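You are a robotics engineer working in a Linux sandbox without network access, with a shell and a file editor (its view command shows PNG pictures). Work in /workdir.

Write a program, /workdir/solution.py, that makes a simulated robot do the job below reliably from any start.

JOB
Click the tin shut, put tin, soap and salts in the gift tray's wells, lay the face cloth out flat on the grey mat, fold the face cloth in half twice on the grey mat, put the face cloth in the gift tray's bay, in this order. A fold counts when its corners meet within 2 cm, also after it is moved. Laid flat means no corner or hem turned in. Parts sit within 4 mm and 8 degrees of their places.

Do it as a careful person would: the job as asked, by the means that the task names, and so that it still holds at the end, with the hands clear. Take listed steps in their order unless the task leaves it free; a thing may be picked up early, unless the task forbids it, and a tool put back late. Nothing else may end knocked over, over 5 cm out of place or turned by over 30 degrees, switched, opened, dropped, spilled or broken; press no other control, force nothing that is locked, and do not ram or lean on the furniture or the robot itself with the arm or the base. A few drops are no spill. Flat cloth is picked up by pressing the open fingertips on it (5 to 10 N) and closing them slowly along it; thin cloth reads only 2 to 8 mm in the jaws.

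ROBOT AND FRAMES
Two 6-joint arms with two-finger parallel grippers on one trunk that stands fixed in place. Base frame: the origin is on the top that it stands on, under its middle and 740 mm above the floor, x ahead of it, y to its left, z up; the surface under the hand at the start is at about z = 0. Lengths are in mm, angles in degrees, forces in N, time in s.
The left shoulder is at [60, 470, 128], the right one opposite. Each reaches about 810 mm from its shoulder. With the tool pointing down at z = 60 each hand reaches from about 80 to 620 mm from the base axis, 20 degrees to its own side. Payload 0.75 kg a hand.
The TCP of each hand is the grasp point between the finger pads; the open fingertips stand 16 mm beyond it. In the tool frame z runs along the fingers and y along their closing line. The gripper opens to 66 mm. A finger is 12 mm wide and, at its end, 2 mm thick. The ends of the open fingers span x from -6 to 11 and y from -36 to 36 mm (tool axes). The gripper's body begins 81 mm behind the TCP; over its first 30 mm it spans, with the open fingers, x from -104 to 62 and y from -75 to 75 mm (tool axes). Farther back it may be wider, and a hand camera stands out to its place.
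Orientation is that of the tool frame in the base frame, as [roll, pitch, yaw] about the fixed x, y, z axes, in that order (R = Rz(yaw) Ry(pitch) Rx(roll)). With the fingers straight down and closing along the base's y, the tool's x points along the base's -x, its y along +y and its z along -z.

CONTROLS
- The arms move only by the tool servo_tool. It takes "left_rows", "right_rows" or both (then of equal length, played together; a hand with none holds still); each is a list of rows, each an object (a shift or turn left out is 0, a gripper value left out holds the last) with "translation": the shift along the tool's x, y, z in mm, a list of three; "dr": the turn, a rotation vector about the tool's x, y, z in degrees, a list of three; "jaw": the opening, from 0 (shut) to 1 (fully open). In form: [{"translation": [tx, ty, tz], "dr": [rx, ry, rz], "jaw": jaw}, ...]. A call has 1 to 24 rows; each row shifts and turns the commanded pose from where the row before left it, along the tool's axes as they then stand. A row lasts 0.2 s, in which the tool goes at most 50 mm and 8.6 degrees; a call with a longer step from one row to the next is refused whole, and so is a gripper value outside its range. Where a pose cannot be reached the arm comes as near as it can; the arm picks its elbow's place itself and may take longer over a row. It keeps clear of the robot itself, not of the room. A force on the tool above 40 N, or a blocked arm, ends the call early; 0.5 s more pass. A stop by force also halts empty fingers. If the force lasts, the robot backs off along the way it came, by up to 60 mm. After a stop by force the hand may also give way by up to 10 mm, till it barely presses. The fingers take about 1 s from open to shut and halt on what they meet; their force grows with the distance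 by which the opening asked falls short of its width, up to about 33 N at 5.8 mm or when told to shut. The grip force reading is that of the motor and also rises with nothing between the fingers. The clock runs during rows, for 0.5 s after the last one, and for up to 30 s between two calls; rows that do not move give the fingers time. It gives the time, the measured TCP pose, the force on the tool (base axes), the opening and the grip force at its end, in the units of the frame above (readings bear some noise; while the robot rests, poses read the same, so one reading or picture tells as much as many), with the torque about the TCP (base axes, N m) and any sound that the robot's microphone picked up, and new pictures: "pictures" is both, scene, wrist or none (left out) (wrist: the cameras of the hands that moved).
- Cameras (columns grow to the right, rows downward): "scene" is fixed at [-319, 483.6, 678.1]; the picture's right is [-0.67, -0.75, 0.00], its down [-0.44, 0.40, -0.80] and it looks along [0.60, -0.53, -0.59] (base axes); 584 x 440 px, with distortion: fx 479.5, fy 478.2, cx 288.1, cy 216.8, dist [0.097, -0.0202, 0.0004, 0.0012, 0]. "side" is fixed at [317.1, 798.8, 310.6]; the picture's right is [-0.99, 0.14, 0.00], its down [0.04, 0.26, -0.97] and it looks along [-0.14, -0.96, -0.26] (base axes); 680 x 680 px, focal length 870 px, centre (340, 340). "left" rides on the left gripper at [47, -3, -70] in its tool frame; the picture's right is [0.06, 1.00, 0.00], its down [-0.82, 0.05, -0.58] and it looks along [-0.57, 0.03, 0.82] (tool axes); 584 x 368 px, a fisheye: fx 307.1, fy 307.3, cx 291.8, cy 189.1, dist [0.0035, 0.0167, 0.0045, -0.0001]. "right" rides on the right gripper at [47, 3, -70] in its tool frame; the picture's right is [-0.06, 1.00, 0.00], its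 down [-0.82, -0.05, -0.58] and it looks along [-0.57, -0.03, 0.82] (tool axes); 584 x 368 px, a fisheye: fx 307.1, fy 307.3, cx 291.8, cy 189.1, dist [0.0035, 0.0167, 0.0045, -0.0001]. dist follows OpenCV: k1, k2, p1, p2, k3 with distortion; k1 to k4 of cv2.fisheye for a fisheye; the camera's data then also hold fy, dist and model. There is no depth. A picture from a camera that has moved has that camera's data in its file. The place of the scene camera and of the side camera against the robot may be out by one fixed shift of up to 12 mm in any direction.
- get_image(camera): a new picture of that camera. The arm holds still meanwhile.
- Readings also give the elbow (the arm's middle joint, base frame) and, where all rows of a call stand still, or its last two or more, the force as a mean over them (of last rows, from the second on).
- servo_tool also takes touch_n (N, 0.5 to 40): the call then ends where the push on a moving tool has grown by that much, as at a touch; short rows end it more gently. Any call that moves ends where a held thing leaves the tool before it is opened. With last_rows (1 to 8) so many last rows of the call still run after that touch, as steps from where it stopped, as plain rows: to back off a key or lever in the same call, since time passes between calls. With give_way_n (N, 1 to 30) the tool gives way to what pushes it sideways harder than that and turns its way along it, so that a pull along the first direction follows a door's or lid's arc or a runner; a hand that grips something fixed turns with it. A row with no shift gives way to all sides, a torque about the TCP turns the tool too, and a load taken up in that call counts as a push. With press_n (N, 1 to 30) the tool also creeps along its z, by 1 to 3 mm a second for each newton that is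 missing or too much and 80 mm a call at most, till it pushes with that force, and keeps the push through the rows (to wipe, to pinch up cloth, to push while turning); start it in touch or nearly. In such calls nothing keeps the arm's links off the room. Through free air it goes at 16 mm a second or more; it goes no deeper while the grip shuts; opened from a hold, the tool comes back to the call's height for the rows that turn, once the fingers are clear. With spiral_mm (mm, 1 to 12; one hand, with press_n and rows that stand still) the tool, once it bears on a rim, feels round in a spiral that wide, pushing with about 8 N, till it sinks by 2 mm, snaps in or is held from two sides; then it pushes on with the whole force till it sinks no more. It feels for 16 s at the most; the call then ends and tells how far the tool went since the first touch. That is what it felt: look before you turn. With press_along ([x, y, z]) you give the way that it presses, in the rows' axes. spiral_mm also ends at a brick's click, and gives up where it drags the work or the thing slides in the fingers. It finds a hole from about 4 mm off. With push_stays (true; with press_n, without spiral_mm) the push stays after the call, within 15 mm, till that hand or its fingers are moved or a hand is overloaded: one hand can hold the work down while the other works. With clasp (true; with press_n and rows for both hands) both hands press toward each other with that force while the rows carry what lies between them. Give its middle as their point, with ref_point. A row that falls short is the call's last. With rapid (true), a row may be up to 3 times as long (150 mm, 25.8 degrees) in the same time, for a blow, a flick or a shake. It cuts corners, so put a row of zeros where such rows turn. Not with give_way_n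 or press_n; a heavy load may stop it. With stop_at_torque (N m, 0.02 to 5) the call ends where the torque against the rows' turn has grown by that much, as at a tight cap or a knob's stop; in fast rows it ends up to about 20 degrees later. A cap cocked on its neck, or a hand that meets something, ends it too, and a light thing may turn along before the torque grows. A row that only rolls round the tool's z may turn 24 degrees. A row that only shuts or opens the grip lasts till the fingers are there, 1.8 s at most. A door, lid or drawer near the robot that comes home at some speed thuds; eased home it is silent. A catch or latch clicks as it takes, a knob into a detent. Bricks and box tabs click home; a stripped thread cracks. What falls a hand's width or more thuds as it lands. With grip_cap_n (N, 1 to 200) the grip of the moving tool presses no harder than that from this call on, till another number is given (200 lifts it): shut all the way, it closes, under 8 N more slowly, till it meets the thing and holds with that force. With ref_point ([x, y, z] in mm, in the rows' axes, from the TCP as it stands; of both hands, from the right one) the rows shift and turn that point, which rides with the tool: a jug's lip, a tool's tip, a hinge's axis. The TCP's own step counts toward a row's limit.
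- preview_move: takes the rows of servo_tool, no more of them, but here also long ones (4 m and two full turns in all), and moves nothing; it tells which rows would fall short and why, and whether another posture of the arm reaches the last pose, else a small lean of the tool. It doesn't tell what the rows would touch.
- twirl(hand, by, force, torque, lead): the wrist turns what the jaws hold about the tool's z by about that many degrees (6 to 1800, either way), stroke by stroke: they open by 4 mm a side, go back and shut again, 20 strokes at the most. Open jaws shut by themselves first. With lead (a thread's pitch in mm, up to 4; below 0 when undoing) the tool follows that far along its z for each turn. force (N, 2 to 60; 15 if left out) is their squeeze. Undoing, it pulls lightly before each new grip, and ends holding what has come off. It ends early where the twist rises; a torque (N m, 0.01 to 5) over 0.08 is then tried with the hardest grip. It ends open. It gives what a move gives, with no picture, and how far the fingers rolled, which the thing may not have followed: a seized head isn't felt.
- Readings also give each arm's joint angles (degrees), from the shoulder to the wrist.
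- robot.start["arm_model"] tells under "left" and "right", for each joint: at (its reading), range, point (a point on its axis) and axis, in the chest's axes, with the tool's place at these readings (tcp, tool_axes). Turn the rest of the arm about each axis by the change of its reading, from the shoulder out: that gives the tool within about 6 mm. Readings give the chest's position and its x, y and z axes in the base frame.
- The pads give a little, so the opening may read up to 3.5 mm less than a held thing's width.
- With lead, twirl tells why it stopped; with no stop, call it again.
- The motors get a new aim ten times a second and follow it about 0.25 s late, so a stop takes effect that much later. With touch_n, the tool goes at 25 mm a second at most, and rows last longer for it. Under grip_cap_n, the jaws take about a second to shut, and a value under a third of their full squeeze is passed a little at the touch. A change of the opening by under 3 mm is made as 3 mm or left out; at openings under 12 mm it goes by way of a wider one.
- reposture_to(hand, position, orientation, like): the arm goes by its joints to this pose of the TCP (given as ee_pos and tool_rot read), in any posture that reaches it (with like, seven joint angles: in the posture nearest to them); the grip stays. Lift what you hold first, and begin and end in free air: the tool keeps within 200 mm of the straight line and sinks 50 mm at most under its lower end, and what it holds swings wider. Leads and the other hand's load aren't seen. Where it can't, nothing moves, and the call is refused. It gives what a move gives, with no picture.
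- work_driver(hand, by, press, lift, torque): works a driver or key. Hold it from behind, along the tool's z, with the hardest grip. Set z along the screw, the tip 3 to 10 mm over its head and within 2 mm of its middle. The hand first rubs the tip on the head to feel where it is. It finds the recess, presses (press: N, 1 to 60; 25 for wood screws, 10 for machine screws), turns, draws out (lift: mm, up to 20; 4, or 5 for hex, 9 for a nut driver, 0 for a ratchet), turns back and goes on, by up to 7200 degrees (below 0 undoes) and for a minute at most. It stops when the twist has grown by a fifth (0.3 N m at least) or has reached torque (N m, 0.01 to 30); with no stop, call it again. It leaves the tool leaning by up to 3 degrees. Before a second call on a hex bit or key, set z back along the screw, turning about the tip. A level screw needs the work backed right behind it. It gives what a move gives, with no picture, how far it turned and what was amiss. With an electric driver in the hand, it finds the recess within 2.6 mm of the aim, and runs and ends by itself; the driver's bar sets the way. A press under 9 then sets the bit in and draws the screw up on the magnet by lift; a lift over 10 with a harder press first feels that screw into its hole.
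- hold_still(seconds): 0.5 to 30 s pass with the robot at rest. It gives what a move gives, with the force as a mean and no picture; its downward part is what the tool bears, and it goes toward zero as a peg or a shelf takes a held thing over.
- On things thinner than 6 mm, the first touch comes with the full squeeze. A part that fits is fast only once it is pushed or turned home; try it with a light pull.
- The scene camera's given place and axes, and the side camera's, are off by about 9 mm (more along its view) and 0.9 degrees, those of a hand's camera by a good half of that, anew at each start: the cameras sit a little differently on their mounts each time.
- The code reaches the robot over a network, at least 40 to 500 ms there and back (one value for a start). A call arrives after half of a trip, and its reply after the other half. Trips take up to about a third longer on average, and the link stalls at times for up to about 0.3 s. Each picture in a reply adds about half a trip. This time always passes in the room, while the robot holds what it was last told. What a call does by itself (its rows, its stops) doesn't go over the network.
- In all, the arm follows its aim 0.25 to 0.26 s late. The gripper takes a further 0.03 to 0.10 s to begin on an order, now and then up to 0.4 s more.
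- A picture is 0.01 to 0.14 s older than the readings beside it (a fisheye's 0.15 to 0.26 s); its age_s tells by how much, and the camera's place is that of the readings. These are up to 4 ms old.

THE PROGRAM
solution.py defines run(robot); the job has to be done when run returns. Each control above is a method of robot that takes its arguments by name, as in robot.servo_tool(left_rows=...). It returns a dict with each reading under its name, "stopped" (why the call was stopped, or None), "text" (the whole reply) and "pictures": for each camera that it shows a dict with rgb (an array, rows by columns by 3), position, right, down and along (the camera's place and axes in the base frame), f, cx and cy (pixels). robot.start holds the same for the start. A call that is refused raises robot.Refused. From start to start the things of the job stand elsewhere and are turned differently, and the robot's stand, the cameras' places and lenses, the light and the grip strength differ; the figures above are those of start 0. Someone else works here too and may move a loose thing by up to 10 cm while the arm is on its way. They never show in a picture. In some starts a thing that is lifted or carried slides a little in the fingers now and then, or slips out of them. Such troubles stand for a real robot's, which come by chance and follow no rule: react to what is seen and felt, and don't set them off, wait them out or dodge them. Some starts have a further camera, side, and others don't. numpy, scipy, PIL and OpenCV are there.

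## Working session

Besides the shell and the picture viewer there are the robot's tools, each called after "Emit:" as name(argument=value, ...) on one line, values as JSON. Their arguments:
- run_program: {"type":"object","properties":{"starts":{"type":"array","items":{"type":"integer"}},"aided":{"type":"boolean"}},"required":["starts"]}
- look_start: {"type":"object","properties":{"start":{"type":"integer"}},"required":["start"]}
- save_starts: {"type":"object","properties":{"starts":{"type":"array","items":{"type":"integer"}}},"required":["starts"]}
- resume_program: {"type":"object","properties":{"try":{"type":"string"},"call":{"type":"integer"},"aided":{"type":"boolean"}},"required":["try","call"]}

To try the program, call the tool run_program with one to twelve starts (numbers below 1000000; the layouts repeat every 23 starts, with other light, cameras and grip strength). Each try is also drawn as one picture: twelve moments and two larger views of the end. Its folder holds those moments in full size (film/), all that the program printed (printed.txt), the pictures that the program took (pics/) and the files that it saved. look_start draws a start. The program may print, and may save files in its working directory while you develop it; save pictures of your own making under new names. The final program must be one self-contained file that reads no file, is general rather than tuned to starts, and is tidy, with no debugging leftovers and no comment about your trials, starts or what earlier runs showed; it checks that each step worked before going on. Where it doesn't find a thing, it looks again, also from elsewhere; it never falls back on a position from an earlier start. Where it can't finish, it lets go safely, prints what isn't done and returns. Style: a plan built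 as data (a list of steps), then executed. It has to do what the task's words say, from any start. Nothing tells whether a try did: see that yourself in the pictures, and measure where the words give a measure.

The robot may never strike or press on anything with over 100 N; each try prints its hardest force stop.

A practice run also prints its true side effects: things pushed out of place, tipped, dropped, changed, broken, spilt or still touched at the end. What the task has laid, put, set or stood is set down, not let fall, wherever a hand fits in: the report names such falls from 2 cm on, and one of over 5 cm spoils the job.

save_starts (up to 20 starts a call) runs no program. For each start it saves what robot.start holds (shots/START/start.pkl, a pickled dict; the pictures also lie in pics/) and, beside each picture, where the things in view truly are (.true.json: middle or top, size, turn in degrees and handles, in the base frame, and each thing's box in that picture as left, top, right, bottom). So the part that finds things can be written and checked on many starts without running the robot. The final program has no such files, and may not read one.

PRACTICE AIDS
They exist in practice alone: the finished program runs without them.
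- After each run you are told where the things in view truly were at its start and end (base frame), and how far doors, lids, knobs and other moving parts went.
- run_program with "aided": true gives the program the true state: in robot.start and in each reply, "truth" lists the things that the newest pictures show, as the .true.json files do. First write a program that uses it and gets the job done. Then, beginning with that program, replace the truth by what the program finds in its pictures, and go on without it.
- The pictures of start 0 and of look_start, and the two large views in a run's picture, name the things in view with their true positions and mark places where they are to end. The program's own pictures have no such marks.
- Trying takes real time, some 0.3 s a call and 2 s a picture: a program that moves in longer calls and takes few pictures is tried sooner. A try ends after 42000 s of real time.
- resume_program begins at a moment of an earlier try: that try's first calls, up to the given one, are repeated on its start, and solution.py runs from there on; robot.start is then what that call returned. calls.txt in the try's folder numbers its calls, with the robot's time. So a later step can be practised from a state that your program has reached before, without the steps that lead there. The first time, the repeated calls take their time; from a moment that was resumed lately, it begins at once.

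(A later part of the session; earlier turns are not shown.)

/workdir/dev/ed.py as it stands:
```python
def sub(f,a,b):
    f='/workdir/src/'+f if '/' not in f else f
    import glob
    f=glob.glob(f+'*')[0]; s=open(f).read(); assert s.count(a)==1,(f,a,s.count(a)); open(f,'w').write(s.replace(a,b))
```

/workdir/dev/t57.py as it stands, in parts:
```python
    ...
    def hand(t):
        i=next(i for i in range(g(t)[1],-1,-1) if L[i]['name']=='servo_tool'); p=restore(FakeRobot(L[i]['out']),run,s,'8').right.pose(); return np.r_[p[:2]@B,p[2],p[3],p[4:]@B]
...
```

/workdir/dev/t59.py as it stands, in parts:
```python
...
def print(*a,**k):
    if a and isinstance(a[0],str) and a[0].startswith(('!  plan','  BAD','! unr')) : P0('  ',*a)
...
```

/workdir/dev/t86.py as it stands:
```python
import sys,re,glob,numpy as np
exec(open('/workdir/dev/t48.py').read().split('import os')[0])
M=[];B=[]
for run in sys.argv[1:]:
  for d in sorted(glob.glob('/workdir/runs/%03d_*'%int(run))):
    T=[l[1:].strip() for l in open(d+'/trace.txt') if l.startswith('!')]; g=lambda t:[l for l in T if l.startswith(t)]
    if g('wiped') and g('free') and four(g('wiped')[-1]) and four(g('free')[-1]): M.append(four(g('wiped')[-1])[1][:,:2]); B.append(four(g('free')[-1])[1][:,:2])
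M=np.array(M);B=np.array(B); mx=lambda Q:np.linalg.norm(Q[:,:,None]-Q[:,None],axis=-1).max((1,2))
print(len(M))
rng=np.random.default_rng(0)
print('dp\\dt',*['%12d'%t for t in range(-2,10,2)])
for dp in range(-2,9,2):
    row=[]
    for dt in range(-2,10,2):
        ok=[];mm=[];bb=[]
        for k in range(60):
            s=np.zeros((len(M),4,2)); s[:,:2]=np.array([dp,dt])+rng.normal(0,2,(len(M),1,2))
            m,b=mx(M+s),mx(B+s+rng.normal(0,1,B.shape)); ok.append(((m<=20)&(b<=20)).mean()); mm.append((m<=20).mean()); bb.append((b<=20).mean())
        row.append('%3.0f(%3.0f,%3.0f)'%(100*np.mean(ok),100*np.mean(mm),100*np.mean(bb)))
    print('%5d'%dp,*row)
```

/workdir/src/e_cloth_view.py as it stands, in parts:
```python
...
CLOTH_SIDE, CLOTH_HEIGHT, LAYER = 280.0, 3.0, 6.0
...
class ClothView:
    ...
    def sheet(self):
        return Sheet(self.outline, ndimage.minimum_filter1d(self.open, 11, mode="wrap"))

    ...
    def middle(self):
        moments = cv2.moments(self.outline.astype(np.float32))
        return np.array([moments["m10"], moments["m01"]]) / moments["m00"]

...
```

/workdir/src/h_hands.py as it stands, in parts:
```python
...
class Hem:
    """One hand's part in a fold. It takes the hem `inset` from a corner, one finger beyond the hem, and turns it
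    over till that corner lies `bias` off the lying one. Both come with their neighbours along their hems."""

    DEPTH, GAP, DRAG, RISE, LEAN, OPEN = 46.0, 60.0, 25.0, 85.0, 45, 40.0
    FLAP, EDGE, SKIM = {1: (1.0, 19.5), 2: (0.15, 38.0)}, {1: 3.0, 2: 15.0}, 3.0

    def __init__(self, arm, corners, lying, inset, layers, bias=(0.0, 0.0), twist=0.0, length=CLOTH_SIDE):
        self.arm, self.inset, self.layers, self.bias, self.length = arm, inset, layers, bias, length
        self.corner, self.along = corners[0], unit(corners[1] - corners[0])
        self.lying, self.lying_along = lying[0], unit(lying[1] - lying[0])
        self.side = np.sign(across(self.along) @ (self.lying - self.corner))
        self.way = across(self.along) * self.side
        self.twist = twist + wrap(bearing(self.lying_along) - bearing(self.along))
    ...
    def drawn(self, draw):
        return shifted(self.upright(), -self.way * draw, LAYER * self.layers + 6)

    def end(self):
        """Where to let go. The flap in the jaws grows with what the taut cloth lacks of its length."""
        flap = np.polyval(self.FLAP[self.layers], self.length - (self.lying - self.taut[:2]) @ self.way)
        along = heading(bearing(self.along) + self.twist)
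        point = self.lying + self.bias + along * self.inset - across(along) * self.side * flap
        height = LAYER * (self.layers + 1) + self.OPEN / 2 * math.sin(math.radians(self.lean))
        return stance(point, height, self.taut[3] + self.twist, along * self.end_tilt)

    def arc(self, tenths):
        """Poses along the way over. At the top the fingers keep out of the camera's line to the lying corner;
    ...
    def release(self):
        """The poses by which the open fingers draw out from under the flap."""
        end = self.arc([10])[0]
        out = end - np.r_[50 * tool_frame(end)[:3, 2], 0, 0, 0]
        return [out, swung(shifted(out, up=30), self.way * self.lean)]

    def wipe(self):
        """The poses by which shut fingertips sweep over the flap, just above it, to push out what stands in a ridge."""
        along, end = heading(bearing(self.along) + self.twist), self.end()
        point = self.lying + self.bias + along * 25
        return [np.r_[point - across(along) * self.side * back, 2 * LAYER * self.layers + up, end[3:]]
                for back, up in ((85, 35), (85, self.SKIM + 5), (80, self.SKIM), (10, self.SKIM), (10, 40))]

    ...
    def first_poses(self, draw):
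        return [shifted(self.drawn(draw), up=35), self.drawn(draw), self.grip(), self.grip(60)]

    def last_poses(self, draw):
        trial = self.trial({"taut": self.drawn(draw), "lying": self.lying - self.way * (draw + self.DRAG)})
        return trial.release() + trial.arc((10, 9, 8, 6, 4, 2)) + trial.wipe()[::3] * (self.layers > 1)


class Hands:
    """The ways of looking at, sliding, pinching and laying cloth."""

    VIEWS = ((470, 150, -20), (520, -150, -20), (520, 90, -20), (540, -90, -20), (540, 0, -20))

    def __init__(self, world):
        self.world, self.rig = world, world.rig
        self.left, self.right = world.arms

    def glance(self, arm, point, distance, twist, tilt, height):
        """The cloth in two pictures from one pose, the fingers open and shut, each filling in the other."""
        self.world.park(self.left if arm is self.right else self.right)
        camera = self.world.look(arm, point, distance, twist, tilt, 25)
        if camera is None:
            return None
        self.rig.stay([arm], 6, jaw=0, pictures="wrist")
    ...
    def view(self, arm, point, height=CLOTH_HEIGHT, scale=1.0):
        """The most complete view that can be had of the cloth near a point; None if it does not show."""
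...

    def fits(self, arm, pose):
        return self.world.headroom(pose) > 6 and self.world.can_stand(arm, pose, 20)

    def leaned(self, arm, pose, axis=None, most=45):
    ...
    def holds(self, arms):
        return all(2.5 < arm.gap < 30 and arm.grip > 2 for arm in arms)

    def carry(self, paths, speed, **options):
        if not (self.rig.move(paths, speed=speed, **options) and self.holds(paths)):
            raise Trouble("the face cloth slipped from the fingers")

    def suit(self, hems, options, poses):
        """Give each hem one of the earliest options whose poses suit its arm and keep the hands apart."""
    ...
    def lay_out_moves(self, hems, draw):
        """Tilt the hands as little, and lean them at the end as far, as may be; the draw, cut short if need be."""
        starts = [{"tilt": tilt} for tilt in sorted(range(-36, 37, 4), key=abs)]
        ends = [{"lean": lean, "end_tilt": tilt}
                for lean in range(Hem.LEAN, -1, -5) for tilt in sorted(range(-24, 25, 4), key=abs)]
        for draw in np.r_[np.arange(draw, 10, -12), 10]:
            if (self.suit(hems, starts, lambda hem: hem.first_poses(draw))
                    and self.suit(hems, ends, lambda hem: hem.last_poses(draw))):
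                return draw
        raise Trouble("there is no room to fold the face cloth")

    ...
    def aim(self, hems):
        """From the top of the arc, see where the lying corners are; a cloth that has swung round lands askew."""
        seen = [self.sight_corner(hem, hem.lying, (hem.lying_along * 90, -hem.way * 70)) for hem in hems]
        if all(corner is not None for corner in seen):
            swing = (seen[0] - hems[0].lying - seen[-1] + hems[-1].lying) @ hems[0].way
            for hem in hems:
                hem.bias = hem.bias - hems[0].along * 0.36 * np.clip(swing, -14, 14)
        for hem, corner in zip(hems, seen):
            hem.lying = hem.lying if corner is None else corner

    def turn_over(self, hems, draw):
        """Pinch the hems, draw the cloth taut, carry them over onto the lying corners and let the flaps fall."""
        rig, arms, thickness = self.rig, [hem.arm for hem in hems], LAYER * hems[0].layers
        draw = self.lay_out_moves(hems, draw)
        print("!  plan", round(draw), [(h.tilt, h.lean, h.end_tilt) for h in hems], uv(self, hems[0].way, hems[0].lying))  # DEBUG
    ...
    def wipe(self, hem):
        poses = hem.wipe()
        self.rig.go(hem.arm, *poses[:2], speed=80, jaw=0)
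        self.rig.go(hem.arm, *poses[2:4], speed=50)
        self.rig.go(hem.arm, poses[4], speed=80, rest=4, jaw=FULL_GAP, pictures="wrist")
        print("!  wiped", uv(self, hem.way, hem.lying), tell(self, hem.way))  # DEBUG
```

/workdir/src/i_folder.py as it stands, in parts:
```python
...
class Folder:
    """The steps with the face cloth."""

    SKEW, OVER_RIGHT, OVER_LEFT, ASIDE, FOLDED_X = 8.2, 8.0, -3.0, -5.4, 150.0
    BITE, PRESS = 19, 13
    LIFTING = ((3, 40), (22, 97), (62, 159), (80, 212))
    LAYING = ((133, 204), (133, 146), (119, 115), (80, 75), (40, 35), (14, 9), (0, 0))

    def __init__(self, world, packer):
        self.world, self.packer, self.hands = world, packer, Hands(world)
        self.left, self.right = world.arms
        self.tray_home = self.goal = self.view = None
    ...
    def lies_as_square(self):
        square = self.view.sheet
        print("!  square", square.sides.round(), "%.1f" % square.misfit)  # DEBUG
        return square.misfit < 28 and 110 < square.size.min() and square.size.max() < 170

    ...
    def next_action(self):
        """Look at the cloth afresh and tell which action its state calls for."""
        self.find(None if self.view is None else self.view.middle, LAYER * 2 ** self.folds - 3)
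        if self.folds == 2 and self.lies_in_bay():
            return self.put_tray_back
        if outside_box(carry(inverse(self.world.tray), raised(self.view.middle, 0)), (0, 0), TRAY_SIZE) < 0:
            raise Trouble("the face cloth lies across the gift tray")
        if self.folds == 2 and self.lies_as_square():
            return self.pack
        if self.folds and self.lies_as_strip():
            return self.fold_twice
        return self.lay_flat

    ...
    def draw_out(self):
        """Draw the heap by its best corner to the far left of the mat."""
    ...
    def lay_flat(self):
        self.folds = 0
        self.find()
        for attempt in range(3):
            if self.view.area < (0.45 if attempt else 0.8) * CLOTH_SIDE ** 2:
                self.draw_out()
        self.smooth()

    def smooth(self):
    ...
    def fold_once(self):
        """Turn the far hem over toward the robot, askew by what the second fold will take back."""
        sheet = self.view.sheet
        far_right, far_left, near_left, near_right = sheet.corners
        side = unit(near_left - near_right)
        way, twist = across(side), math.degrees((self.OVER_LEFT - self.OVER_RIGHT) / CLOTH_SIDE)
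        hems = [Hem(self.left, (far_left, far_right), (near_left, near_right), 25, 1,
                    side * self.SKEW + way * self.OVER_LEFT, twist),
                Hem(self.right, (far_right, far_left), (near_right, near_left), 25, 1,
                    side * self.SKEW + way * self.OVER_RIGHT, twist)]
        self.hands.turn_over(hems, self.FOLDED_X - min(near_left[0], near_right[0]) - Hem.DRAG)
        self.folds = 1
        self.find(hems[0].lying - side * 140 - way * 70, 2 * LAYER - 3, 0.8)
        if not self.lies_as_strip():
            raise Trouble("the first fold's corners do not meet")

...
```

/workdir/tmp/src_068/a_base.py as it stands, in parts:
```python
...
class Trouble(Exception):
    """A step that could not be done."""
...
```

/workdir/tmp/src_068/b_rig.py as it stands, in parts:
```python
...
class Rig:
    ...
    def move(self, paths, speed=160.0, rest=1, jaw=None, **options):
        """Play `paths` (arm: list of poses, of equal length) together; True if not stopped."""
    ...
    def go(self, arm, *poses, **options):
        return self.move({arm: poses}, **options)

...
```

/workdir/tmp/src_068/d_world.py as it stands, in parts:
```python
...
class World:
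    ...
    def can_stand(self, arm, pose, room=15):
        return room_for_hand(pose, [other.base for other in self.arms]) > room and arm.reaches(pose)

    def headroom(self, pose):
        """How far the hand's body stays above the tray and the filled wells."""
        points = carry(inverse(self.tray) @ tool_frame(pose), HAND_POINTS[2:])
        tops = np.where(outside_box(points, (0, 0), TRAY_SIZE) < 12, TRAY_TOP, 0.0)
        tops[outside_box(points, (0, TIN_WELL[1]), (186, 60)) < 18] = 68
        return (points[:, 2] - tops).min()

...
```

```bash
cd /workdir && cp -r src tmp/src_069 && cat > tmp/ed1.py <<'E'
exec(open('/workdir/dev/ed.py').read())
sub('h_','{1: (1.0, 19.5), 2: (0.15, 38.0)}','{1: (0.2, 53.0), 2: (0.15, 37.0)}')
sub('h_','''    def end(self):
        """Where to let go.''','''    def follow(self, corner):
        """Take the lying corner where it is seen. A strip that one hand draws has swung about that hand."""
        if self.layers > 1:
            swing = (self.lying - corner) @ self.along / ((corner - self.taut[:2]) @ self.way)
            self.twist += self.side * math.degrees(swing)
        self.lying = corner

    def end(self):
        """Where to let go.''')
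sub('h_','''    def last_poses(self, draw):
        trial = self.trial({"taut": self.drawn(draw), "lying": self.lying - self.way * (draw + self.DRAG)})
        return trial.release() + trial.arc((10, 9, 8, 6, 4, 2)) + trial.wipe()[::3] * (self.layers > 1)
''','''    def last_poses(self):
        return self.release() + self.arc((10, 9, 8, 6, 4, 2)) + self.wipe()[::3] * (self.layers > 1)

    def after(self, draw):
        """The hem as it should be after that draw."""
        return self.trial({"taut": self.drawn(draw), "lying": self.lying - self.way * (draw + self.DRAG)})
''')
sub('h_','''    VIEWS = ((470, 150, -20), (520, -150, -20), (520, 90, -20), (540, -90, -20), (540, 0, -20))
''','''    VIEWS = ((470, 150, -20), (520, -150, -20), (520, 90, -20), (540, -90, -20), (540, 0, -20))
    STARTS = [{"tilt": tilt} for tilt in sorted(range(-36, 37, 4), key=abs)]
    ENDS = [{"lean": lean, "end_tilt": tilt}
            for lean in range(Hem.LEAN, -1, -5) for tilt in sorted(range(-24, 25, 4), key=abs)]
''')
sub('h_','''        starts = [{"tilt": tilt} for tilt in sorted(range(-36, 37, 4), key=abs)]
        ends = [{"lean": lean, "end_tilt": tilt}
                for lean in range(Hem.LEAN, -1, -5) for tilt in sorted(range(-24, 25, 4), key=abs)]
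        for draw in np.r_[np.arange(draw, 10, -12), 10]:
            if (self.suit(hems, starts, lambda hem: hem.first_poses(draw))
                    and self.suit(hems, ends, lambda hem: hem.last_poses(draw))):
''','''        for draw in np.r_[np.arange(draw, 10, -12), 10]:
            if (self.suit(hems, self.STARTS, lambda hem: hem.first_poses(draw))
                    and self.suit(hems, self.ENDS, lambda hem: hem.after(draw).last_poses())):
''')
sub('h_','''        for hem, corner in zip(hems, seen):
            hem.lying = hem.lying if corner is None else corner
''','''        for hem, corner in zip(hems, seen):
            if corner is not None:
                hem.follow(corner)
        if not all(self.fits(hem.arm, pose, 8) for hem in hems for pose in hem.last_poses()):
            self.suit(hems, self.ENDS, Hem.last_poses)
            print("!  resuit", [(h.lean, h.end_tilt) for h in hems])  # DEBUG
''')
sub('h_','''    def fits(self, arm, pose):
        return self.world.headroom(pose) > 6 and self.world.can_stand(arm, pose, 20)
''','''    def fits(self, arm, pose, room=20):
        return self.world.headroom(pose) > 0.3 * room and self.world.can_stand(arm, pose, room)
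''')
sub('h_','''        if not (self.rig.move(paths, speed=speed, **options) and self.holds(paths)):
            raise Trouble("the face cloth slipped from the fingers")
''','''        arrived = self.rig.move(paths, speed=speed, **options)
        if not self.holds(paths):
            raise Trouble("the face cloth slipped from the fingers")
        if not arrived:
            raise Trouble("the hand was held up on its way with the face cloth")
''')
sub('i_','= 8.2, 8.0, -3.0, -5.4, 150.0','= 8.2, 7.0, -4.0, -1.4, 150.0')
sub('i_','''        if self.folds == 2 and self.lies_as_square():
            return self.pack
''','''        if self.folds and self.lies_as_square():
            self.folds = 2
            return self.pack
''')
sub('i_','''        for attempt in range(3):
            if self.view.area < (0.45 if attempt else 0.8) * CLOTH_SIDE ** 2:
                self.draw_out()
        self.smooth()
''','''        for share in (0.8, 0.45, 0.45, 0.35):
            if self.view.area > share * CLOTH_SIDE ** 2:
                return self.smooth()
            self.draw_out()
        raise Trouble("the face cloth would not open")
''')
sub('i_','''        hems = [Hem(self.left, (far_left, far_right), (near_left, near_right), 25, 1,
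                    side * self.SKEW + way * self.OVER_LEFT, twist),
                Hem(self.right, (far_right, far_left), (near_right, near_left), 25, 1,
                    side * self.SKEW + way * self.OVER_RIGHT, twist)]
''','''        bias = side * self.SKEW - way * 0.06 * (sheet.middle[1] + 146)
        hems = [Hem(self.left, (far_left, far_right), (near_left, near_right), 25, 1, bias + way * self.OVER_LEFT, twist),
                Hem(self.right, (far_right, far_left), (near_right, near_left), 25, 1, bias + way * self.OVER_RIGHT, twist)]
''')
E
python3 tmp/ed1.py && grep -n "def room_for_hand" -B25 -A22 src/b_rig.py | head -90; cat dev/t59.py
```

```text
# dry run of folds and pack on all saved layouts
import sys; sys.argv=sys.argv[:1]
exec(open('/workdir/dev/dry.py').read())
V.sheet=property(lambda s:Sheet(s.outline))
tell=lambda *a:''; uv=lambda *a:''
import builtins; P0=builtins.print
def print(*a,**k):
    if a and isinstance(a[0],str) and a[0].startswith(('!  plan','  BAD','! unr')) : P0('  ',*a)
for s in range(20):
    F=dry(s); H=F.hands; P0('layout',s,F.goal.round())
    H.sight_corner=lambda hem,c,l:c
    F.packer.find_tray=lambda:None
    class CV:
        def corner_near(s,c,l): return c
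    H.close_view=lambda *a:CV()
    st=[V((220,F.goal[1]),(140,280)),V((220,F.goal[1]+70-55),(140,140)),V(carry(F.world.tray,raised(BAY_CENTRE,0))[:2],(140,140))]
    def find(*a,**k): F.view=st.pop(0)
    F.find=find; F.view=V(F.goal,(280,280))
    try: F.fold_once(); F.fold_twice(); F.pack()
    except Trouble as e: P0('   trouble',e)
```

```bash
cd /workdir && cat src/b_rig.py; cat dev/build.sh; : > tmp/count.txt; dev/build.sh dev/tell.py dev/w.py dev/snap.py src/z_plan.py dev/e28.py; timeout 500 python3 dev/t59.py 2>&1 | tail -62 | cut -c1-150
```

```text
# ---------------------------------------------------------------- motion

class Rig:
    """Both arms, moved along paths of true poses."""

    def __init__(self, robot):
        self.robot = robot
        self.left, self.right = Arm("left", robot.start), Arm("right", robot.start)
        self.reply = robot.start
        self.snaps = 0

    def call(self, name, **arguments):
        self.reply = getattr(self.robot, name)(**arguments)
        for arm in (self.left, self.right):
            arm.update(self.reply)
        self.snaps += any("snap" in line or "click" in line
                          for line in self.reply["text"].splitlines() if line.startswith("heard"))
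        return self.reply

    def move(self, paths, speed=160.0, rest=1, jaw=None, **options):
        """Play `paths` (arm: list of poses, of equal length) together; True if not stopped."""
        tracks = {arm: [] for arm in paths}
        last = {arm: arm.goal for arm in paths}
        for poses in zip(*paths.values()):
            steps = [pose - last[arm] for arm, pose in zip(paths, poses)]
            count = max(1, *(math.ceil(max(norm(step[:3]) / (0.2 * speed), norm(step[3:]) / 7.0) - 1e-6)
                             for step in steps))
            for arm, step in zip(paths, steps):
                tracks[arm] += [last[arm] + step * (k + 1) / count for k in range(count)]
                last[arm] = tracks[arm][-1]
        return self.play({arm: track + track[-1:] * rest for arm, track in tracks.items()}, jaw, **options)

    def go(self, arm, *poses, **options):
        return self.move({arm: poses}, **options)

    def lower(self, arm, pose, heights, **options):
        """Come down on a pose by steps; each step mends what the joints' friction left of the last."""
        return all(self.go(arm, shifted(pose, up=height), speed=60, **options) for height in heights)

    def stay(self, arms, count=1, jaw=None, **options):
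        """Rows that stand still: to work the jaws, to press, or for a picture."""
        return self.play({arm: [None] * count for arm in arms}, jaw, **options)

    def play(self, tracks, jaw=None, pictures=None, **options):
        length = len(next(iter(tracks.values())))
        for first in range(0, length, 24):
            arguments = dict(options)
            if pictures and first + 24 >= length:
                arguments["pictures"] = pictures
            for arm, track in tracks.items():
                gaps = jaw.get(arm) if isinstance(jaw, dict) else jaw
                gaps = list(gaps) if np.ndim(gaps) else [gaps]
                gaps = (gaps + gaps[-1:] * length)[first:first + 24]
                arguments[arm.side + "_rows"] = self.rows(arm, track[first:first + 24], gaps)
            reply = self.call("servo_tool", **arguments)
            stopped = reply["stopped"] or ("out of reach" in reply["text"]
                                           and any(norm((arm.pose() - arm.goal)[:3]) > 15 for arm in tracks))
            if stopped or "press_n" in options:
                for arm in tracks:
                    arm.goal = arm.pose()
            if stopped:
                return False
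        return True

    @staticmethod
    def rows(arm, track, gaps):
        """Rows that take the arm through true poses (None stands still), leading each joint by its lag."""
        joints, _ = arm.solve(arm.read, arm.joints)
        joints = joints - 0.4 * np.clip(joints - arm.aimed, -0.2, 0.2)
        rows, command = [], arm.tool(joints + arm.drift * JOINT_LAG)
        for pose, gap in zip(track, gaps):
            shift = spin = np.zeros(3)
            if pose is not None:
                wanted = arm.solve(tool_frame(pose), joints + arm.offsets)[0] - arm.offsets
                arm.drift = np.clip(arm.drift + (wanted - joints) / 0.12, -1, 1)
                joints, arm.aimed, arm.goal = wanted, wanted, pose
                step = inverse(command) @ arm.tool(joints + arm.drift * JOINT_LAG)
                shift, spin = (part * min(1.0, most / (norm(part) + 1e-9))
                               for part, most in ((step[:3, 3], 49.5), (turn_of(step[:3, :3]), 8.5)))
                command = command @ nudge(np.r_[shift, spin])
            rows.append({"translation": shift.tolist(), "dr": spin.tolist()})
            if gap is not None:
                rows[-1]["jaw"] = float(np.clip(gap / FULL_GAP, 0, 1))
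        return rows
#!/bin/bash
# usage: build.sh [experiment file]   (with logging wrapper)
cd /workdir
if [ -n "$1" ]; then cat src/[a-y]_*.py dev/cals.py "$@" dev/logwrap.py > solution.py; else cat src/[a-z]_*.py dev/logwrap.py > solution.py; fi
python3 -c "import ast;ast.parse(open('solution.py').read())"
layout 0 [ 215. -169.]
   !  plan 50 [(16, 45, 4), (0, 45, 8)] 
   !  plan 26 [(0, 45, 4)] 
layout 1 [ 215. -136.]
   !  plan 50 [(8, 45, 4), (4, 45, 8)] 
   !  plan 50 [(0, 45, 8)] 
layout 2 [ 215. -136.]
   !  plan 50 [(8, 45, 4), (4, 45, 8)] 
   !  plan 10 [(0, 40, 12)] 
layout 3 [ 215. -184.]
   !  plan 50 [(20, 45, 4), (0, 45, 8)] 
   !  plan 10 [(0, 45, 4)] 
layout 4 [ 215. -184.]
   !  plan 50 [(20, 45, 4), (0, 45, 8)] 
   !  plan 10 [(0, 45, 4)] 
layout 5 [215. -86.]
   !  plan 50 [(4, 45, 4), (8, 45, 8)] 
   !  plan 47 [(0, 35, 4)] 
layout 6 [ 215. -136.]
   !  plan 50 [(8, 45, 4), (4, 45, 8)] 
   !  plan 48 [(0, 45, 8)] 
     BAD right 1 [195. -95.  50. 183.   9. -45.] True -4
layout 7 [ 215. -184.]
   !  plan 50 [(20, 45, 4), (0, 45, 8)] 
   !  plan 10 [(0, 45, 4)] 
layout 8 [ 215. -150.]
   !  plan 50 [(12, 45, 4), (0, 45, 8)] 
   !  plan 27 [(0, 45, 12)] 
layout 9 [ 215. -184.]
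   !  plan 50 [(20, 45, 4), (0, 45, 8)] 
   !  plan 10 [(0, 45, 4)] 
layout 10 [ 215. -136.]
   !  plan 50 [(8, 45, 4), (4, 45, 8)] 
   !  plan 31 [(0, 45, 16)] 
layout 11 [ 215. -184.]
   !  plan 50 [(20, 45, 4), (0, 45, 8)] 
   !  plan 11 [(0, 45, 4)] 
layout 12 [ 215. -184.]
   !  plan 50 [(20, 45, 4), (0, 45, 8)] 
   !  plan 10 [(0, 45, 4)] 
layout 13 [ 215. -184.]
   !  plan 50 [(20, 45, 4), (0, 45, 8)] 
   !  plan 10 [(0, 45, 4)] 
layout 14 [ 215. -136.]
   !  plan 50 [(8, 45, 4), (4, 45, 8)] 
   !  plan 27 [(0, 45, 16)] 
layout 15 [ 215. -136.]
   !  plan 50 [(8, 45, 4), (4, 45, 8)] 
   !  plan 27 [(0, 45, 16)] 
layout 16 [ 215. -136.]
   !  plan 50 [(8, 45, 4), (4, 45, 8)] 
   !  plan 10 [(0, 40, 12)] 
layout 17 [ 215. -184.]
   !  plan 50 [(20, 45, 4), (0, 45, 8)] 
   !  plan 11 [(0, 45, 4)] 
layout 18 [ 215. -150.]
   !  plan 50 [(12, 45, 4), (0, 45, 8)] 
   !  plan 10 [(0, 45, 16)] 
layout 19 [ 171. -150.]
   !  plan 94 [(12, 45, 4), (0, 45, 8)] 
   !  plan 10 [(0, 45, 16)] 
```

Emit:
run_program(starts=[261,266,267,268,269,270,271,272,277,280,281,282], aided=true)

```text
start 261: the program ran to its end; ended at 579 s after 224 calls; force stops 0; side effects: none; picture: runs/070_start261/film.png
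truly, at the start (base frame, mm): scrub tin middle [213.0, 35.0, 23.0], turned 41.0 degrees; soap bar middle [349.0, 29.0, 20.0], turned 33.0 degrees; bath salt tube middle [287.0, 103.0, 37.0], turned 41.0 degrees; tin lid middle [279.0, -36.0, 12.0], turned 41.0 degrees; face cloth middle [294.0, -450.0, 21.0], its own corners [[263.0, -521.0, 5.0], [346.0, -465.0, 3.0], [330.0, -313.0, 3.0], [199.0, -499.0, 6.0]], 34% lying open; grey mat top [185.0, -160.0, 0.0], turned 90.0 degrees; gift tray's bay top [286.0, 28.0, 6.0], turned 41.0 degrees
truly, at the end (base frame, mm): scrub tin middle [138.0, 107.0, 29.0], turned 34.0 degrees; soap bar middle [197.0, 154.0, 28.0], turned 39.0 degrees; bath salt tube middle [249.0, 198.0, 37.0], turned 45.0 degrees; tin lid middle [138.0, 107.0, 44.0], turned 36.0 degrees; face cloth middle [292.0, 31.0, 20.0], its own corners [[211.0, 43.0, 29.0], [195.0, 45.0, 20.0], [200.0, 42.0, 14.0], [206.0, 35.0, 9.0]], 26% lying open; grey mat top [185.0, -160.0, 0.0], turned 90.0 degrees; gift tray's bay top [283.0, 36.0, 6.0], turned 39.0 degrees; gift tray middle [257.0, 68.0, 12.0], turned 39.0 degrees; cotton bud pot middle [675.0, -430.0, 48.0], turned -75.0 degrees
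wall 1568 s |

start 266: the program ran to its end; ended at 395 s after 180 calls; force stops 0; side effects: none; picture: runs/070_start266/film.png
truly, at the start (base frame, mm): scrub tin middle [195.0, 181.0, 23.0], turned 40.0 degrees; soap bar middle [330.0, 170.0, 20.0], turned 32.0 degrees; bath salt tube middle [271.0, 246.0, 37.0], turned 40.0 degrees; tin lid middle [258.0, 107.0, 12.0], turned 40.0 degrees; face cloth middle [306.0, -482.0, 23.0], its own corners [[293.0, -555.0, 7.0], [358.0, -481.0, 3.0], [296.0, -343.0, 3.0], [228.0, -554.0, 4.0]], 32% lying open; grey mat top [185.0, -210.0, 0.0], turned 90.0 degrees; gift tray's bay top [267.0, 171.0, 6.0], turned 40.0 degrees; gift tray middle [241.0, 203.0, 12.0], turned 40.0 degrees
truly, at the end (base frame, mm): scrub tin middle [122.0, 241.0, 29.0], turned 37.0 degrees; soap bar middle [179.0, 289.0, 28.0], turned 40.0 degrees; bath salt tube middle [232.0, 334.0, 37.0], turned 38.0 degrees; tin lid middle [122.0, 241.0, 44.0], turned 38.0 degrees; face cloth middle [273.0, 173.0, 22.0], its own corners [[192.0, 183.0, 41.0], [181.0, 196.0, 33.0], [185.0, 193.0, 27.0], [201.0, 189.0, 19.0]], 25% lying open; grey mat top [185.0, -210.0, 0.0], turned 90.0 degrees; gift tray's bay top [267.0, 171.0, 6.0], turned 40.0 degrees; gift tray middle [241.0, 203.0, 12.0], turned 40.0 degrees; cotton bud pot middle [675.0, -480.0, 48.0], turned -75.0 degrees
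wall 1108 s |

start 267: the program ran to its end; ended at 517 s after 218 calls; force stops 0; side effects: none; picture: runs/070_start267/film.png
truly, at the start (base frame, mm): scrub tin middle [348.0, 163.0, 23.0], turned 146.0 degrees; soap bar middle [319.0, 296.0, 20.0], turned 138.0 degrees; bath salt tube middle [264.0, 217.0, 37.0], turned 146.0 degrees; tin lid middle [400.0, 245.0, 12.0], turned 146.0 degrees; face cloth middle [315.0, -392.0, 22.0], its own corners [[303.0, -464.0, 8.0], [368.0, -389.0, 3.0], [295.0, -252.0, 3.0], [242.0, -471.0, 4.0]], 33% lying open; grey mat top [185.0, -110.0, 0.0], turned 90.0 degrees; gift tray's bay top [336.0, 235.0, 6.0], turned 146.0 degrees; gift tray middle [313.0, 201.0, 12.0], turned 146.0 degrees
truly, at the end (base frame, mm): scrub tin middle [308.0, 78.0, 29.0], turned 146.0 degrees; soap bar middle [245.0, 122.0, 28.0], turned 146.0 degrees; bath salt tube middle [189.0, 159.0, 37.0], turned 141.0 degrees; tin lid middle [308.0, 78.0, 44.0], turned 147.0 degrees; face cloth middle [329.0, 231.0, 20.0], its own corners [[336.0, 311.0, 34.0], [332.0, 328.0, 18.0], [335.0, 323.0, 9.0], [340.0, 317.0, 9.0]], 26% lying open; grey mat top [185.0, -110.0, 0.0], turned 90.0 degrees; gift tray's bay top [334.0, 238.0, 6.0], turned 146.0 degrees; gift tray middle [311.0, 204.0, 12.0], turned 146.0 degrees; cotton bud pot middle [675.0, -380.0, 48.0], turned -75.0 degrees; jar candle middle [665.0, -500.0, 45.0], turned -100.0 degrees
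wall 1445 s |

start 268: the program ran to its end; ended at 466 s after 218 calls; force stops 0; side effects: none; picture: runs/070_start268/film.png
truly, at the start (base frame, mm): scrub tin middle [225.0, 52.0, 23.0], turned 45.0 degrees; soap bar middle [361.0, 55.0, 20.0], turned 37.0 degrees; bath salt tube middle [295.0, 124.0, 37.0], turned 45.0 degrees; tin lid middle [295.0, -15.0, 12.0], turned 45.0 degrees; face cloth middle [323.0, -411.0, 21.0], its own corners [[309.0, -487.0, 7.0], [379.0, -418.0, 3.0], [335.0, -269.0, 3.0], [246.0, -479.0, 4.0]], 34% lying open; grey mat top [185.0, -110.0, 0.0], turned 90.0 degrees; gift tray's bay top [298.0, 50.0, 6.0], turned 45.0 degrees; gift tray middle [269.0, 79.0, 12.0], turned 45.0 degrees
truly, at the end (base frame, mm): scrub tin middle [152.0, 116.0, 29.0], turned 34.0 degrees; soap bar middle [210.0, 166.0, 28.0], turned 41.0 degrees; bath salt tube middle [260.0, 211.0, 37.0], turned 39.0 degrees; tin lid middle [152.0, 116.0, 44.0], turned 37.0 degrees; face cloth middle [305.0, 30.0, 20.0], its own corners [[318.0, 117.0, 30.0], [325.0, 125.0, 21.0], [326.0, 118.0, 14.0], [306.0, 118.0, 14.0]], 26% lying open; grey mat top [185.0, -110.0, 0.0], turned 90.0 degrees; gift tray's bay top [300.0, 50.0, 6.0], turned 41.0 degrees; gift tray middle [273.0, 81.0, 12.0], turned 41.0 degrees; cotton bud pot middle [675.0, -380.0, 48.0], turned -75.0 degrees; jar candle middle [665.0, -500.0, 45.0], turned -100.0 degrees
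wall 1293 s |

start 269: the program ran to its end; ended at 462 s after 188 calls; force stops 0; side effects: none; picture: runs/070_start269/film.png
truly, at the start (base frame, mm): scrub tin middle [281.0, 268.0, 23.0], turned -102.0 degrees; soap bar middle [169.0, 190.0, 20.0], turned -110.0 degrees; bath salt tube middle [263.0, 169.0, 37.0], turned -102.0 degrees; tin lid middle [185.0, 285.0, 12.0], turned -102.0 degrees; face cloth middle [328.0, -442.0, 23.0], its own corners [[316.0, -513.0, 3.0], [379.0, -440.0, 3.0], [316.0, -302.0, 3.0], [243.0, -512.0, 4.0]], 32% lying open; grey mat top [185.0, -110.0, 0.0], turned 90.0 degrees; gift tray's bay top [219.0, 229.0, 6.0], turned -102.0 degrees; gift tray middle [259.0, 221.0, 12.0], turned -102.0 degrees
truly, at the end (base frame, mm): scrub tin middle [377.0, 265.0, 29.0], turned -102.0 degrees; soap bar middle [362.0, 194.0, 28.0], turned -101.0 degrees; bath salt tube middle [347.0, 126.0, 37.0], turned -102.0 degrees; tin lid middle [377.0, 265.0, 44.0], turned -101.0 degrees; face cloth middle [220.0, 225.0, 21.0], its own corners [[186.0, 300.0, 42.0], [179.0, 314.0, 31.0], [176.0, 309.0, 16.0], [182.0, 298.0, 9.0]], 25% lying open; grey mat top [185.0, -110.0, 0.0], turned 90.0 degrees; gift tray's bay top [219.0, 229.0, 6.0], turned -102.0 degrees; gift tray middle [259.0, 221.0, 12.0], turned -102.0 degrees
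wall 1226 s |

start 270: the program ran to its end; ended at 544 s after 229 calls; force stops 0; side effects: none; picture: runs/070_start270/film.png
truly, at the start (base frame, mm): scrub tin middle [308.0, 34.0, 23.0], turned 135.0 degrees; soap bar middle [306.0, 170.0, 20.0], turned 127.0 degrees; bath salt tube middle [236.0, 104.0, 37.0], turned 135.0 degrees; tin lid middle [375.0, 104.0, 12.0], turned 135.0 degrees; face cloth middle [287.0, -554.0, 23.0], its own corners [[284.0, -629.0, 5.0], [332.0, -543.0, 3.0], [251.0, -418.0, 3.0], [218.0, -635.0, 4.0]], 31% lying open; grey mat top [185.0, -210.0, 0.0], turned 90.0 degrees; gift tray's bay top [310.0, 107.0, 6.0], turned 135.0 degrees; gift tray middle [281.0, 78.0, 12.0], turned 135.0 degrees; cotton bud pot middle [675.0, -480.0, 48.0], turned -75.0 degrees
truly, at the end (base frame, mm): scrub tin middle [265.0, -39.0, 29.0], turned 135.0 degrees; soap bar middle [211.0, 14.0, 28.0], turned 136.0 degrees; bath salt tube middle [161.0, 61.0, 37.0], turned 144.0 degrees; tin lid middle [265.0, -39.0, 44.0], turned 136.0 degrees; face cloth middle [318.0, 107.0, 20.0], its own corners [[320.0, 196.0, 30.0], [324.0, 204.0, 16.0], [334.0, 194.0, 13.0], [312.0, 193.0, 11.0]], 26% lying open; grey mat top [185.0, -210.0, 0.0], turned 90.0 degrees; gift tray's bay top [318.0, 113.0, 6.0], turned 136.0 degrees; gift tray middle [289.0, 84.0, 12.0], turned 136.0 degrees
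wall 1505 s |

start 271: the program ran to its end; ended at 433 s after 191 calls; force stops 1, the hardest at 47 N; side effects: none; picture: runs/070_start271/film.png
truly, at the start (base frame, mm): scrub tin middle [299.0, 141.0, 23.0], turned 91.0 degrees; soap bar middle [391.0, 241.0, 20.0], turned 83.0 degrees; bath salt tube middle [295.0, 241.0, 37.0], turned 91.0 degrees; tin lid middle [396.0, 145.0, 12.0], turned 91.0 degrees; face cloth middle [273.0, -495.0, 21.0], its own corners [[247.0, -567.0, 7.0], [328.0, -507.0, 3.0], [301.0, -355.0, 3.0], [182.0, -551.0, 6.0]], 34% lying open; grey mat top [185.0, -160.0, 0.0], turned 90.0 degrees; gift tray's bay top [351.0, 192.0, 6.0], turned 91.0 degrees; gift tray middle [310.0, 191.0, 12.0], turned 91.0 degrees
truly, at the end (base frame, mm): scrub tin middle [205.0, 121.0, 29.0], turned 87.0 degrees; soap bar middle [204.0, 195.0, 28.0], turned 92.0 degrees; bath salt tube middle [202.0, 265.0, 37.0], turned 92.0 degrees; tin lid middle [205.0, 121.0, 44.0], turned 92.0 degrees; face cloth middle [349.0, 185.0, 19.0], its own corners [[302.0, 255.0, 32.0], [291.0, 261.0, 24.0], [299.0, 263.0, 18.0], [288.0, 252.0, 16.0]], 26% lying open; grey mat top [185.0, -160.0, 0.0], turned 90.0 degrees; gift tray's bay top [351.0, 192.0, 6.0], turned 91.0 degrees; gift tray middle [310.0, 191.0, 12.0], turned 91.0 degrees; cotton bud pot middle [675.0, -430.0, 48.0], turned -75.0 degrees
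wall 1174 s |

start 272: the program ran to its end; ended at 436 s after 196 calls; force stops 0; side effects: none; picture: runs/070_start272/film.png
truly, at the start (base frame, mm): scrub tin middle [145.0, 180.0, 23.0], turned 111.0 degrees; soap bar middle [197.0, 306.0, 20.0], turned 103.0 degrees; bath salt tube middle [107.0, 272.0, 37.0], turned 111.0 degrees; tin lid middle [235.0, 217.0, 12.0], turned 111.0 degrees; face cloth middle [306.0, -510.0, 22.0], its own corners [[281.0, -579.0, 7.0], [360.0, -519.0, 3.0], [319.0, -368.0, 3.0], [214.0, -569.0, 4.0]], 33% lying open; grey mat top [135.0, -160.0, 0.0], turned 90.0 degrees; gift tray's bay top [176.0, 246.0, 6.0], turned 111.0 degrees; gift tray middle [138.0, 231.0, 12.0], turned 111.0 degrees
truly, at the end (base frame, mm): scrub tin middle [64.0, 130.0, 29.0], turned 106.0 degrees; soap bar middle [37.0, 199.0, 28.0], turned 111.0 degrees; bath salt tube middle [11.0, 263.0, 37.0], turned 112.0 degrees; tin lid middle [64.0, 130.0, 44.0], turned 111.0 degrees; face cloth middle [181.0, 235.0, 18.0], its own corners [[109.0, 284.0, 30.0], [99.0, 285.0, 12.0], [107.0, 291.0, 9.0], [105.0, 272.0, 9.0]], 26% lying open; grey mat top [135.0, -160.0, 0.0], turned 90.0 degrees; gift tray's bay top [176.0, 246.0, 6.0], turned 111.0 degrees; gift tray middle [138.0, 231.0, 12.0], turned 111.0 degrees; cotton bud pot middle [625.0, -430.0, 48.0], turned -75.0 degrees
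wall 1300 s |

start 277: the program ran to its end; ended at 530 s after 193 calls; force stops 0; side effects: none; picture: runs/070_start277/film.png
truly, at the start (base frame, mm): scrub tin middle [242.0, 86.0, 23.0], turned 88.0 degrees; soap bar middle [340.0, 181.0, 20.0], turned 80.0 degrees; bath salt tube middle [244.0, 186.0, 37.0], turned 88.0 degrees; tin lid middle [339.0, 85.0, 12.0], turned 88.0 degrees; face cloth middle [306.0, -437.0, 22.0], its own corners [[272.0, -508.0, 3.0], [355.0, -454.0, 3.0], [352.0, -302.0, 3.0], [208.0, -481.0, 4.0]], 33% lying open; grey mat top [185.0, -110.0, 0.0], turned 90.0 degrees; gift tray's bay top [297.0, 134.0, 6.0], turned 88.0 degrees; gift tray middle [256.0, 136.0, 12.0], turned 88.0 degrees; cotton bud pot middle [675.0, -380.0, 48.0], turned -75.0 degrees
truly, at the end (base frame, mm): scrub tin middle [148.0, 73.0, 29.0], turned 82.0 degrees; soap bar middle [150.0, 146.0, 28.0], turned 88.0 degrees; bath salt tube middle [153.0, 216.0, 37.0], turned 86.0 degrees; tin lid middle [148.0, 73.0, 44.0], turned 87.0 degrees; face cloth middle [299.0, 134.0, 20.0], its own corners [[247.0, 202.0, 26.0], [246.0, 216.0, 21.0], [244.0, 206.0, 14.0], [243.0, 198.0, 9.0]], 26% lying open; grey mat top [185.0, -110.0, 0.0], turned 90.0 degrees; gift tray's bay top [297.0, 134.0, 6.0], turned 88.0 degrees; gift tray middle [256.0, 136.0, 12.0], turned 88.0 degrees; cotton bud pot middle [675.0, -380.0, 48.0], turned -75.0 degrees; jar candle middle [665.0, -500.0, 45.0], turned -100.0 degrees
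wall 1425 s |

start 280: the program ran to its end; ended at 546 s after 198 calls; force stops 0; side effects: none; picture: runs/070_start280/film.png
truly, at the start (base frame, mm): scrub tin middle [204.0, 263.0, 23.0], turned -86.0 degrees; soap bar middle [118.0, 158.0, 20.0], turned -94.0 degrees; bath salt tube middle [213.0, 163.0, 37.0], turned -86.0 degrees; tin lid middle [108.0, 254.0, 12.0], turned -86.0 degrees; face cloth middle [310.0, -505.0, 20.0], its own corners [[286.0, -575.0, 4.0], [364.0, -515.0, 3.0], [335.0, -363.0, 3.0], [205.0, -560.0, 4.0]], 35% lying open; grey mat top [185.0, -210.0, 0.0], turned 90.0 degrees; gift tray's bay top [155.0, 209.0, 6.0], turned -86.0 degrees; gift tray middle [196.0, 212.0, 12.0], turned -86.0 degrees; cotton bud pot middle [675.0, -480.0, 48.0], turned -75.0 degrees
truly, at the end (base frame, mm): scrub tin middle [296.0, 287.0, 29.0], turned -87.0 degrees; soap bar middle [303.0, 214.0, 28.0], turned -86.0 degrees; bath salt tube middle [307.0, 144.0, 37.0], turned -86.0 degrees; tin lid middle [296.0, 287.0, 44.0], turned -85.0 degrees; face cloth middle [158.0, 213.0, 21.0], its own corners [[100.0, 277.0, 33.0], [100.0, 289.0, 24.0], [104.0, 285.0, 16.0], [93.0, 269.0, 9.0]], 26% lying open; grey mat top [185.0, -210.0, 0.0], turned 90.0 degrees; gift tray's bay top [155.0, 209.0, 6.0], turned -86.0 degrees; gift tray middle [196.0, 212.0, 12.0], turned -86.0 degrees; cotton bud pot middle [675.0, -480.0, 48.0], turned -75.0 degrees
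wall 1459 s |

start 281: the program ran to its end; ended at 491 s after 210 calls; force stops 0; side effects: none; picture: runs/070_start281/film.png
truly, at the start (base frame, mm): scrub tin middle [288.0, 172.0, 23.0], turned 105.0 degrees; soap bar middle [354.0, 290.0, 20.0], turned 97.0 degrees; bath salt tube middle [261.0, 268.0, 37.0], turned 105.0 degrees; tin lid middle [381.0, 198.0, 12.0], turned 105.0 degrees; face cloth middle [271.0, -333.0, 21.0], its own corners [[260.0, -407.0, 5.0], [327.0, -338.0, 3.0], [285.0, -192.0, 3.0], [179.0, -399.0, 5.0]], 35% lying open; grey mat top [185.0, -60.0, 0.0], turned 90.0 degrees; gift tray's bay top [327.0, 233.0, 6.0], turned 105.0 degrees; gift tray middle [287.0, 223.0, 12.0], turned 105.0 degrees
truly, at the end (base frame, mm): scrub tin middle [200.0, 131.0, 29.0], turned 101.0 degrees; soap bar middle [182.0, 204.0, 28.0], turned 104.0 degrees; bath salt tube middle [165.0, 271.0, 37.0], turned 103.0 degrees; tin lid middle [200.0, 131.0, 44.0], turned 106.0 degrees; face cloth middle [324.0, 228.0, 18.0], its own corners [[264.0, 275.0, 35.0], [248.0, 287.0, 27.0], [245.0, 287.0, 19.0], [242.0, 274.0, 16.0]], 26% lying open; grey mat top [185.0, -60.0, 0.0], turned 90.0 degrees; gift tray's bay top [327.0, 234.0, 6.0], turned 105.0 degrees; gift tray middle [287.0, 223.0, 12.0], turned 105.0 degrees; jar candle middle [665.0, -450.0, 45.0], turned -100.0 degrees; cotton bud pot middle [675.0, -330.0, 48.0], turned -75.0 degrees
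wall 1239 s |

start 282: the program ran to its end; ended at 487 s after 202 calls; force stops 0; side effects: none; picture: runs/070_start282/film.png
truly, at the start (base frame, mm): scrub tin middle [285.0, 184.0, 23.0], turned -173.0 degrees; soap bar middle [176.0, 264.0, 20.0], turned 179.0 degrees; bath salt tube middle [186.0, 169.0, 37.0], turned -173.0 degrees; tin lid middle [270.0, 280.0, 12.0], turned -173.0 degrees; face cloth middle [277.0, -406.0, 22.0], its own corners [[248.0, -476.0, 6.0], [328.0, -418.0, 3.0], [301.0, -267.0, 3.0], [179.0, -457.0, 4.0]], 33% lying open; grey mat top [185.0, -110.0, 0.0], turned 90.0 degrees; gift tray's bay top [229.0, 230.0, 6.0], turned -173.0 degrees; gift tray middle [234.0, 189.0, 12.0], turned -173.0 degrees
truly, at the end (base frame, mm): scrub tin middle [314.0, 93.0, 29.0], turned -178.0 degrees; soap bar middle [241.0, 84.0, 28.0], turned -172.0 degrees; bath salt tube middle [172.0, 73.0, 37.0], turned -173.0 degrees; tin lid middle [314.0, 93.0, 44.0], turned -173.0 degrees; face cloth middle [231.0, 226.0, 21.0], its own corners [[167.0, 288.0, 30.0], [161.0, 292.0, 20.0], [161.0, 288.0, 14.0], [160.0, 275.0, 14.0]], 25% lying open; grey mat top [185.0, -110.0, 0.0], turned 90.0 degrees; gift tray's bay top [229.0, 230.0, 6.0], turned -172.0 degrees; gift tray middle [234.0, 189.0, 12.0], turned -172.0 degrees; cotton bud pot middle [675.0, -380.0, 48.0], turned -75.0 degrees; jar candle middle [665.0, -500.0, 45.0], turned -100.0 degrees
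wall 1369 s |
```

```bash
cd /workdir; T=free python3 dev/t48.py 70; grep -l resuit runs/070_*/trace.txt; python3 dev/t86.py 70; python3 dev/t68.py 70
```

```text
start variant         | fold1 R(s,x) L(s,x) | max c0-c1 | c2-c3 | mov-lie  z0 || bay max ...
261                 |  8  10   4  -9 || 15: -13   5 |  4   8 | -0   8 z23 || 16: -12  10 |  8   0 |  4   4 z29
266                 | 11  11   4  -8 || 19: -19   4 |  6   7 | -4   6 z22 || 21: -17   0 | 13 -10 |  3  -6 z41
267                 | 10   7   6 -10 || 25: -16  16 |  8   8 | -6  10 z30 || 17: -12  12 |  2  -7 | -2  -2 z34
268                 | 13  10  10 -14 || 17: -14   6 | 11  12 |  0   4 z26 || 21: -10   2 | 14  14 |  6   2 z30
269                 |  6   6   2 -11 || 16: -16   4 |  4  10 | -4   6 z25 || 16: -12   9 | 10  -7 |  4   3 z42
270                 | 15   9   8 -17 || 17:  -9   5 |  9  13 | -1   1 z22 || 22:  -8   1 | 16  16 |  4  -4 z30
271                 | 10   8   5 -12 || 13:  -8   7 |  6  10 | -6   2 z24 || 16:  -7  11 | 10  11 |  0   3 z32
272                 | 11   7   7 -12 || 14: -12   4 |  6  10 | -4   0 z24 || 19:  -5   9 | 16  10 |  4  -0 z30
277                 |  8   7   4  -6 || 16: -15   2 |  5   5 |  5   6 z23 || 18: -14   1 |  8   1 |  6   3 z26
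280                 |  9   7   5 -14 || 14: -14  -1 |  5  12 | -2   4 z23 || 21: -12  -2 | 15  12 |  6   2 z33
281                 |  9   8   7 -13 || 29: -23  13 |  7  11 | -7  13 z31 || 22: -15  12 | 11   6 | -3  12 z35
282                 | 15  12   7 -13 || 17: -12   6 |  9  12 |  2   8 z23 || 17:  -4   5 | 12   3 |  8   5 z30
runs/070_start281/trace.txt
12
dp\dt           -2            0            2            4            6            8
   -2  57( 80, 68)  57( 80, 68)  48( 72, 66)  34( 58, 62)  26( 45, 55)  13( 29, 38)
    0  53( 82, 63)  52( 81, 63)  45( 75, 60)  36( 66, 56)  22( 50, 45)  10( 28, 36)
    2  44( 82, 55)  42( 79, 53)  36( 72, 49)  29( 61, 46)  16( 45, 36)   9( 31, 29)
    4  29( 75, 40)  34( 74, 44)  26( 65, 38)  19( 57, 32)  11( 42, 27)   4( 27, 18)
    6  20( 68, 31)  15( 63, 26)  17( 56, 26)  13( 48, 24)   7( 36, 17)   3( 24, 15)
    8   9( 58, 17)  10( 53, 18)   9( 47, 17)   5( 37, 14)   2( 29, 11)   1( 20,  9)
start gap | strip c0-c1 c2-c3 | t: apex down open done wiped | p: down open done wiped | a01 al: down open done wiped | a01 ac: took down done wiped| z0 z1 down| top
261  8.3 |  -8  10   4   9 |  24  16   8   8   8 | -39  -8   0   0 | -39  -7 -13 -13 |  17  28   5   5 |  51  43 |  42
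266  6.9 |  -9  11   6   8 |  16   8   8   5   5 | -25  -6  -5  -4 | -19 -17 -20 -19 |  13  14   3   3 |  45  37 |  43
267  9.1 | -10   8   7  10 |  27  16  14  10  10 | -27 -11  -5  -6 | -33 -21 -14 -16 |  21  28  17  17 |  46  39 |  49
268  7.2 | -12  10  11  13 |  16  13   7   4   4 | -37  -6   0   0 | -36 -17 -13 -13 |  13  19   5   5 |  36  40 |  44
269 10.8 |  -5   6   3  11 |  17  10   6   6   6 | -54 -12  -4  -4 | -11 -16 -16 -16 |   4   8   3   3 |  35  49 |  40
270  7.7 | -15   9   8  17 |  19  15   8   1   1 | -30  -4  -1  -1 | -45 -12  -8  -8 |  17  10   4   4 |  44  46 |  37
271  9.9 |  -9   8   5  12 |  17  11   2   2   2 | -36 -11  -6  -6 | -50 -12  -9  -9 |  17  17   7   7 |  39  34 |  41
272  8.6 | -10   8   7  11 |  14  12   3   0   0 | -46  -8  -4  -4 | -38 -11 -12 -12 |  20  28   4   4 |  41  40 |  41
277  7.6 |  -8   8   4   6 |  20  13  10   6   6 | -50  -5   4   4 |  -8 -15 -15 -15 |   8  11   2   2 |  39  50 |  41
280 10.1 |  -9   8   5  14 |  18  10   6   4   4 | -40 -10  -2  -2 | -25  -4 -14 -14 |  13  19  -1  -1 |  52  44 |  42
281 10.2 |  -9   8   7  12 |  20   9  12  13  13 | -42 -14  -6  -8 | -15 -18 -21 -23 |   6  16  13  13 |  26  36 |  53
282  8.0 | -13  12   7  13 |  30  19  18   8   8 | -23 -20   0   3 | -35 -46 -18 -12 |  20  21   8   6 |  47  38 |  44
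mean   9 -10   9   6  11  20  13   8   6   6 -37 -10  -2  -2 -30 -16 -14 -14  14  18   6   6  42  41  43
sd   [ 1.2  2.5  1.6  2.1  2.8  4.7  3.3  4.3  3.6  3.6  9.3  4.3  3.   3.5 13.1 10.1  3.8  3.9  5.4  6.7  4.7  4.7  7.   4.9  4.1]
```

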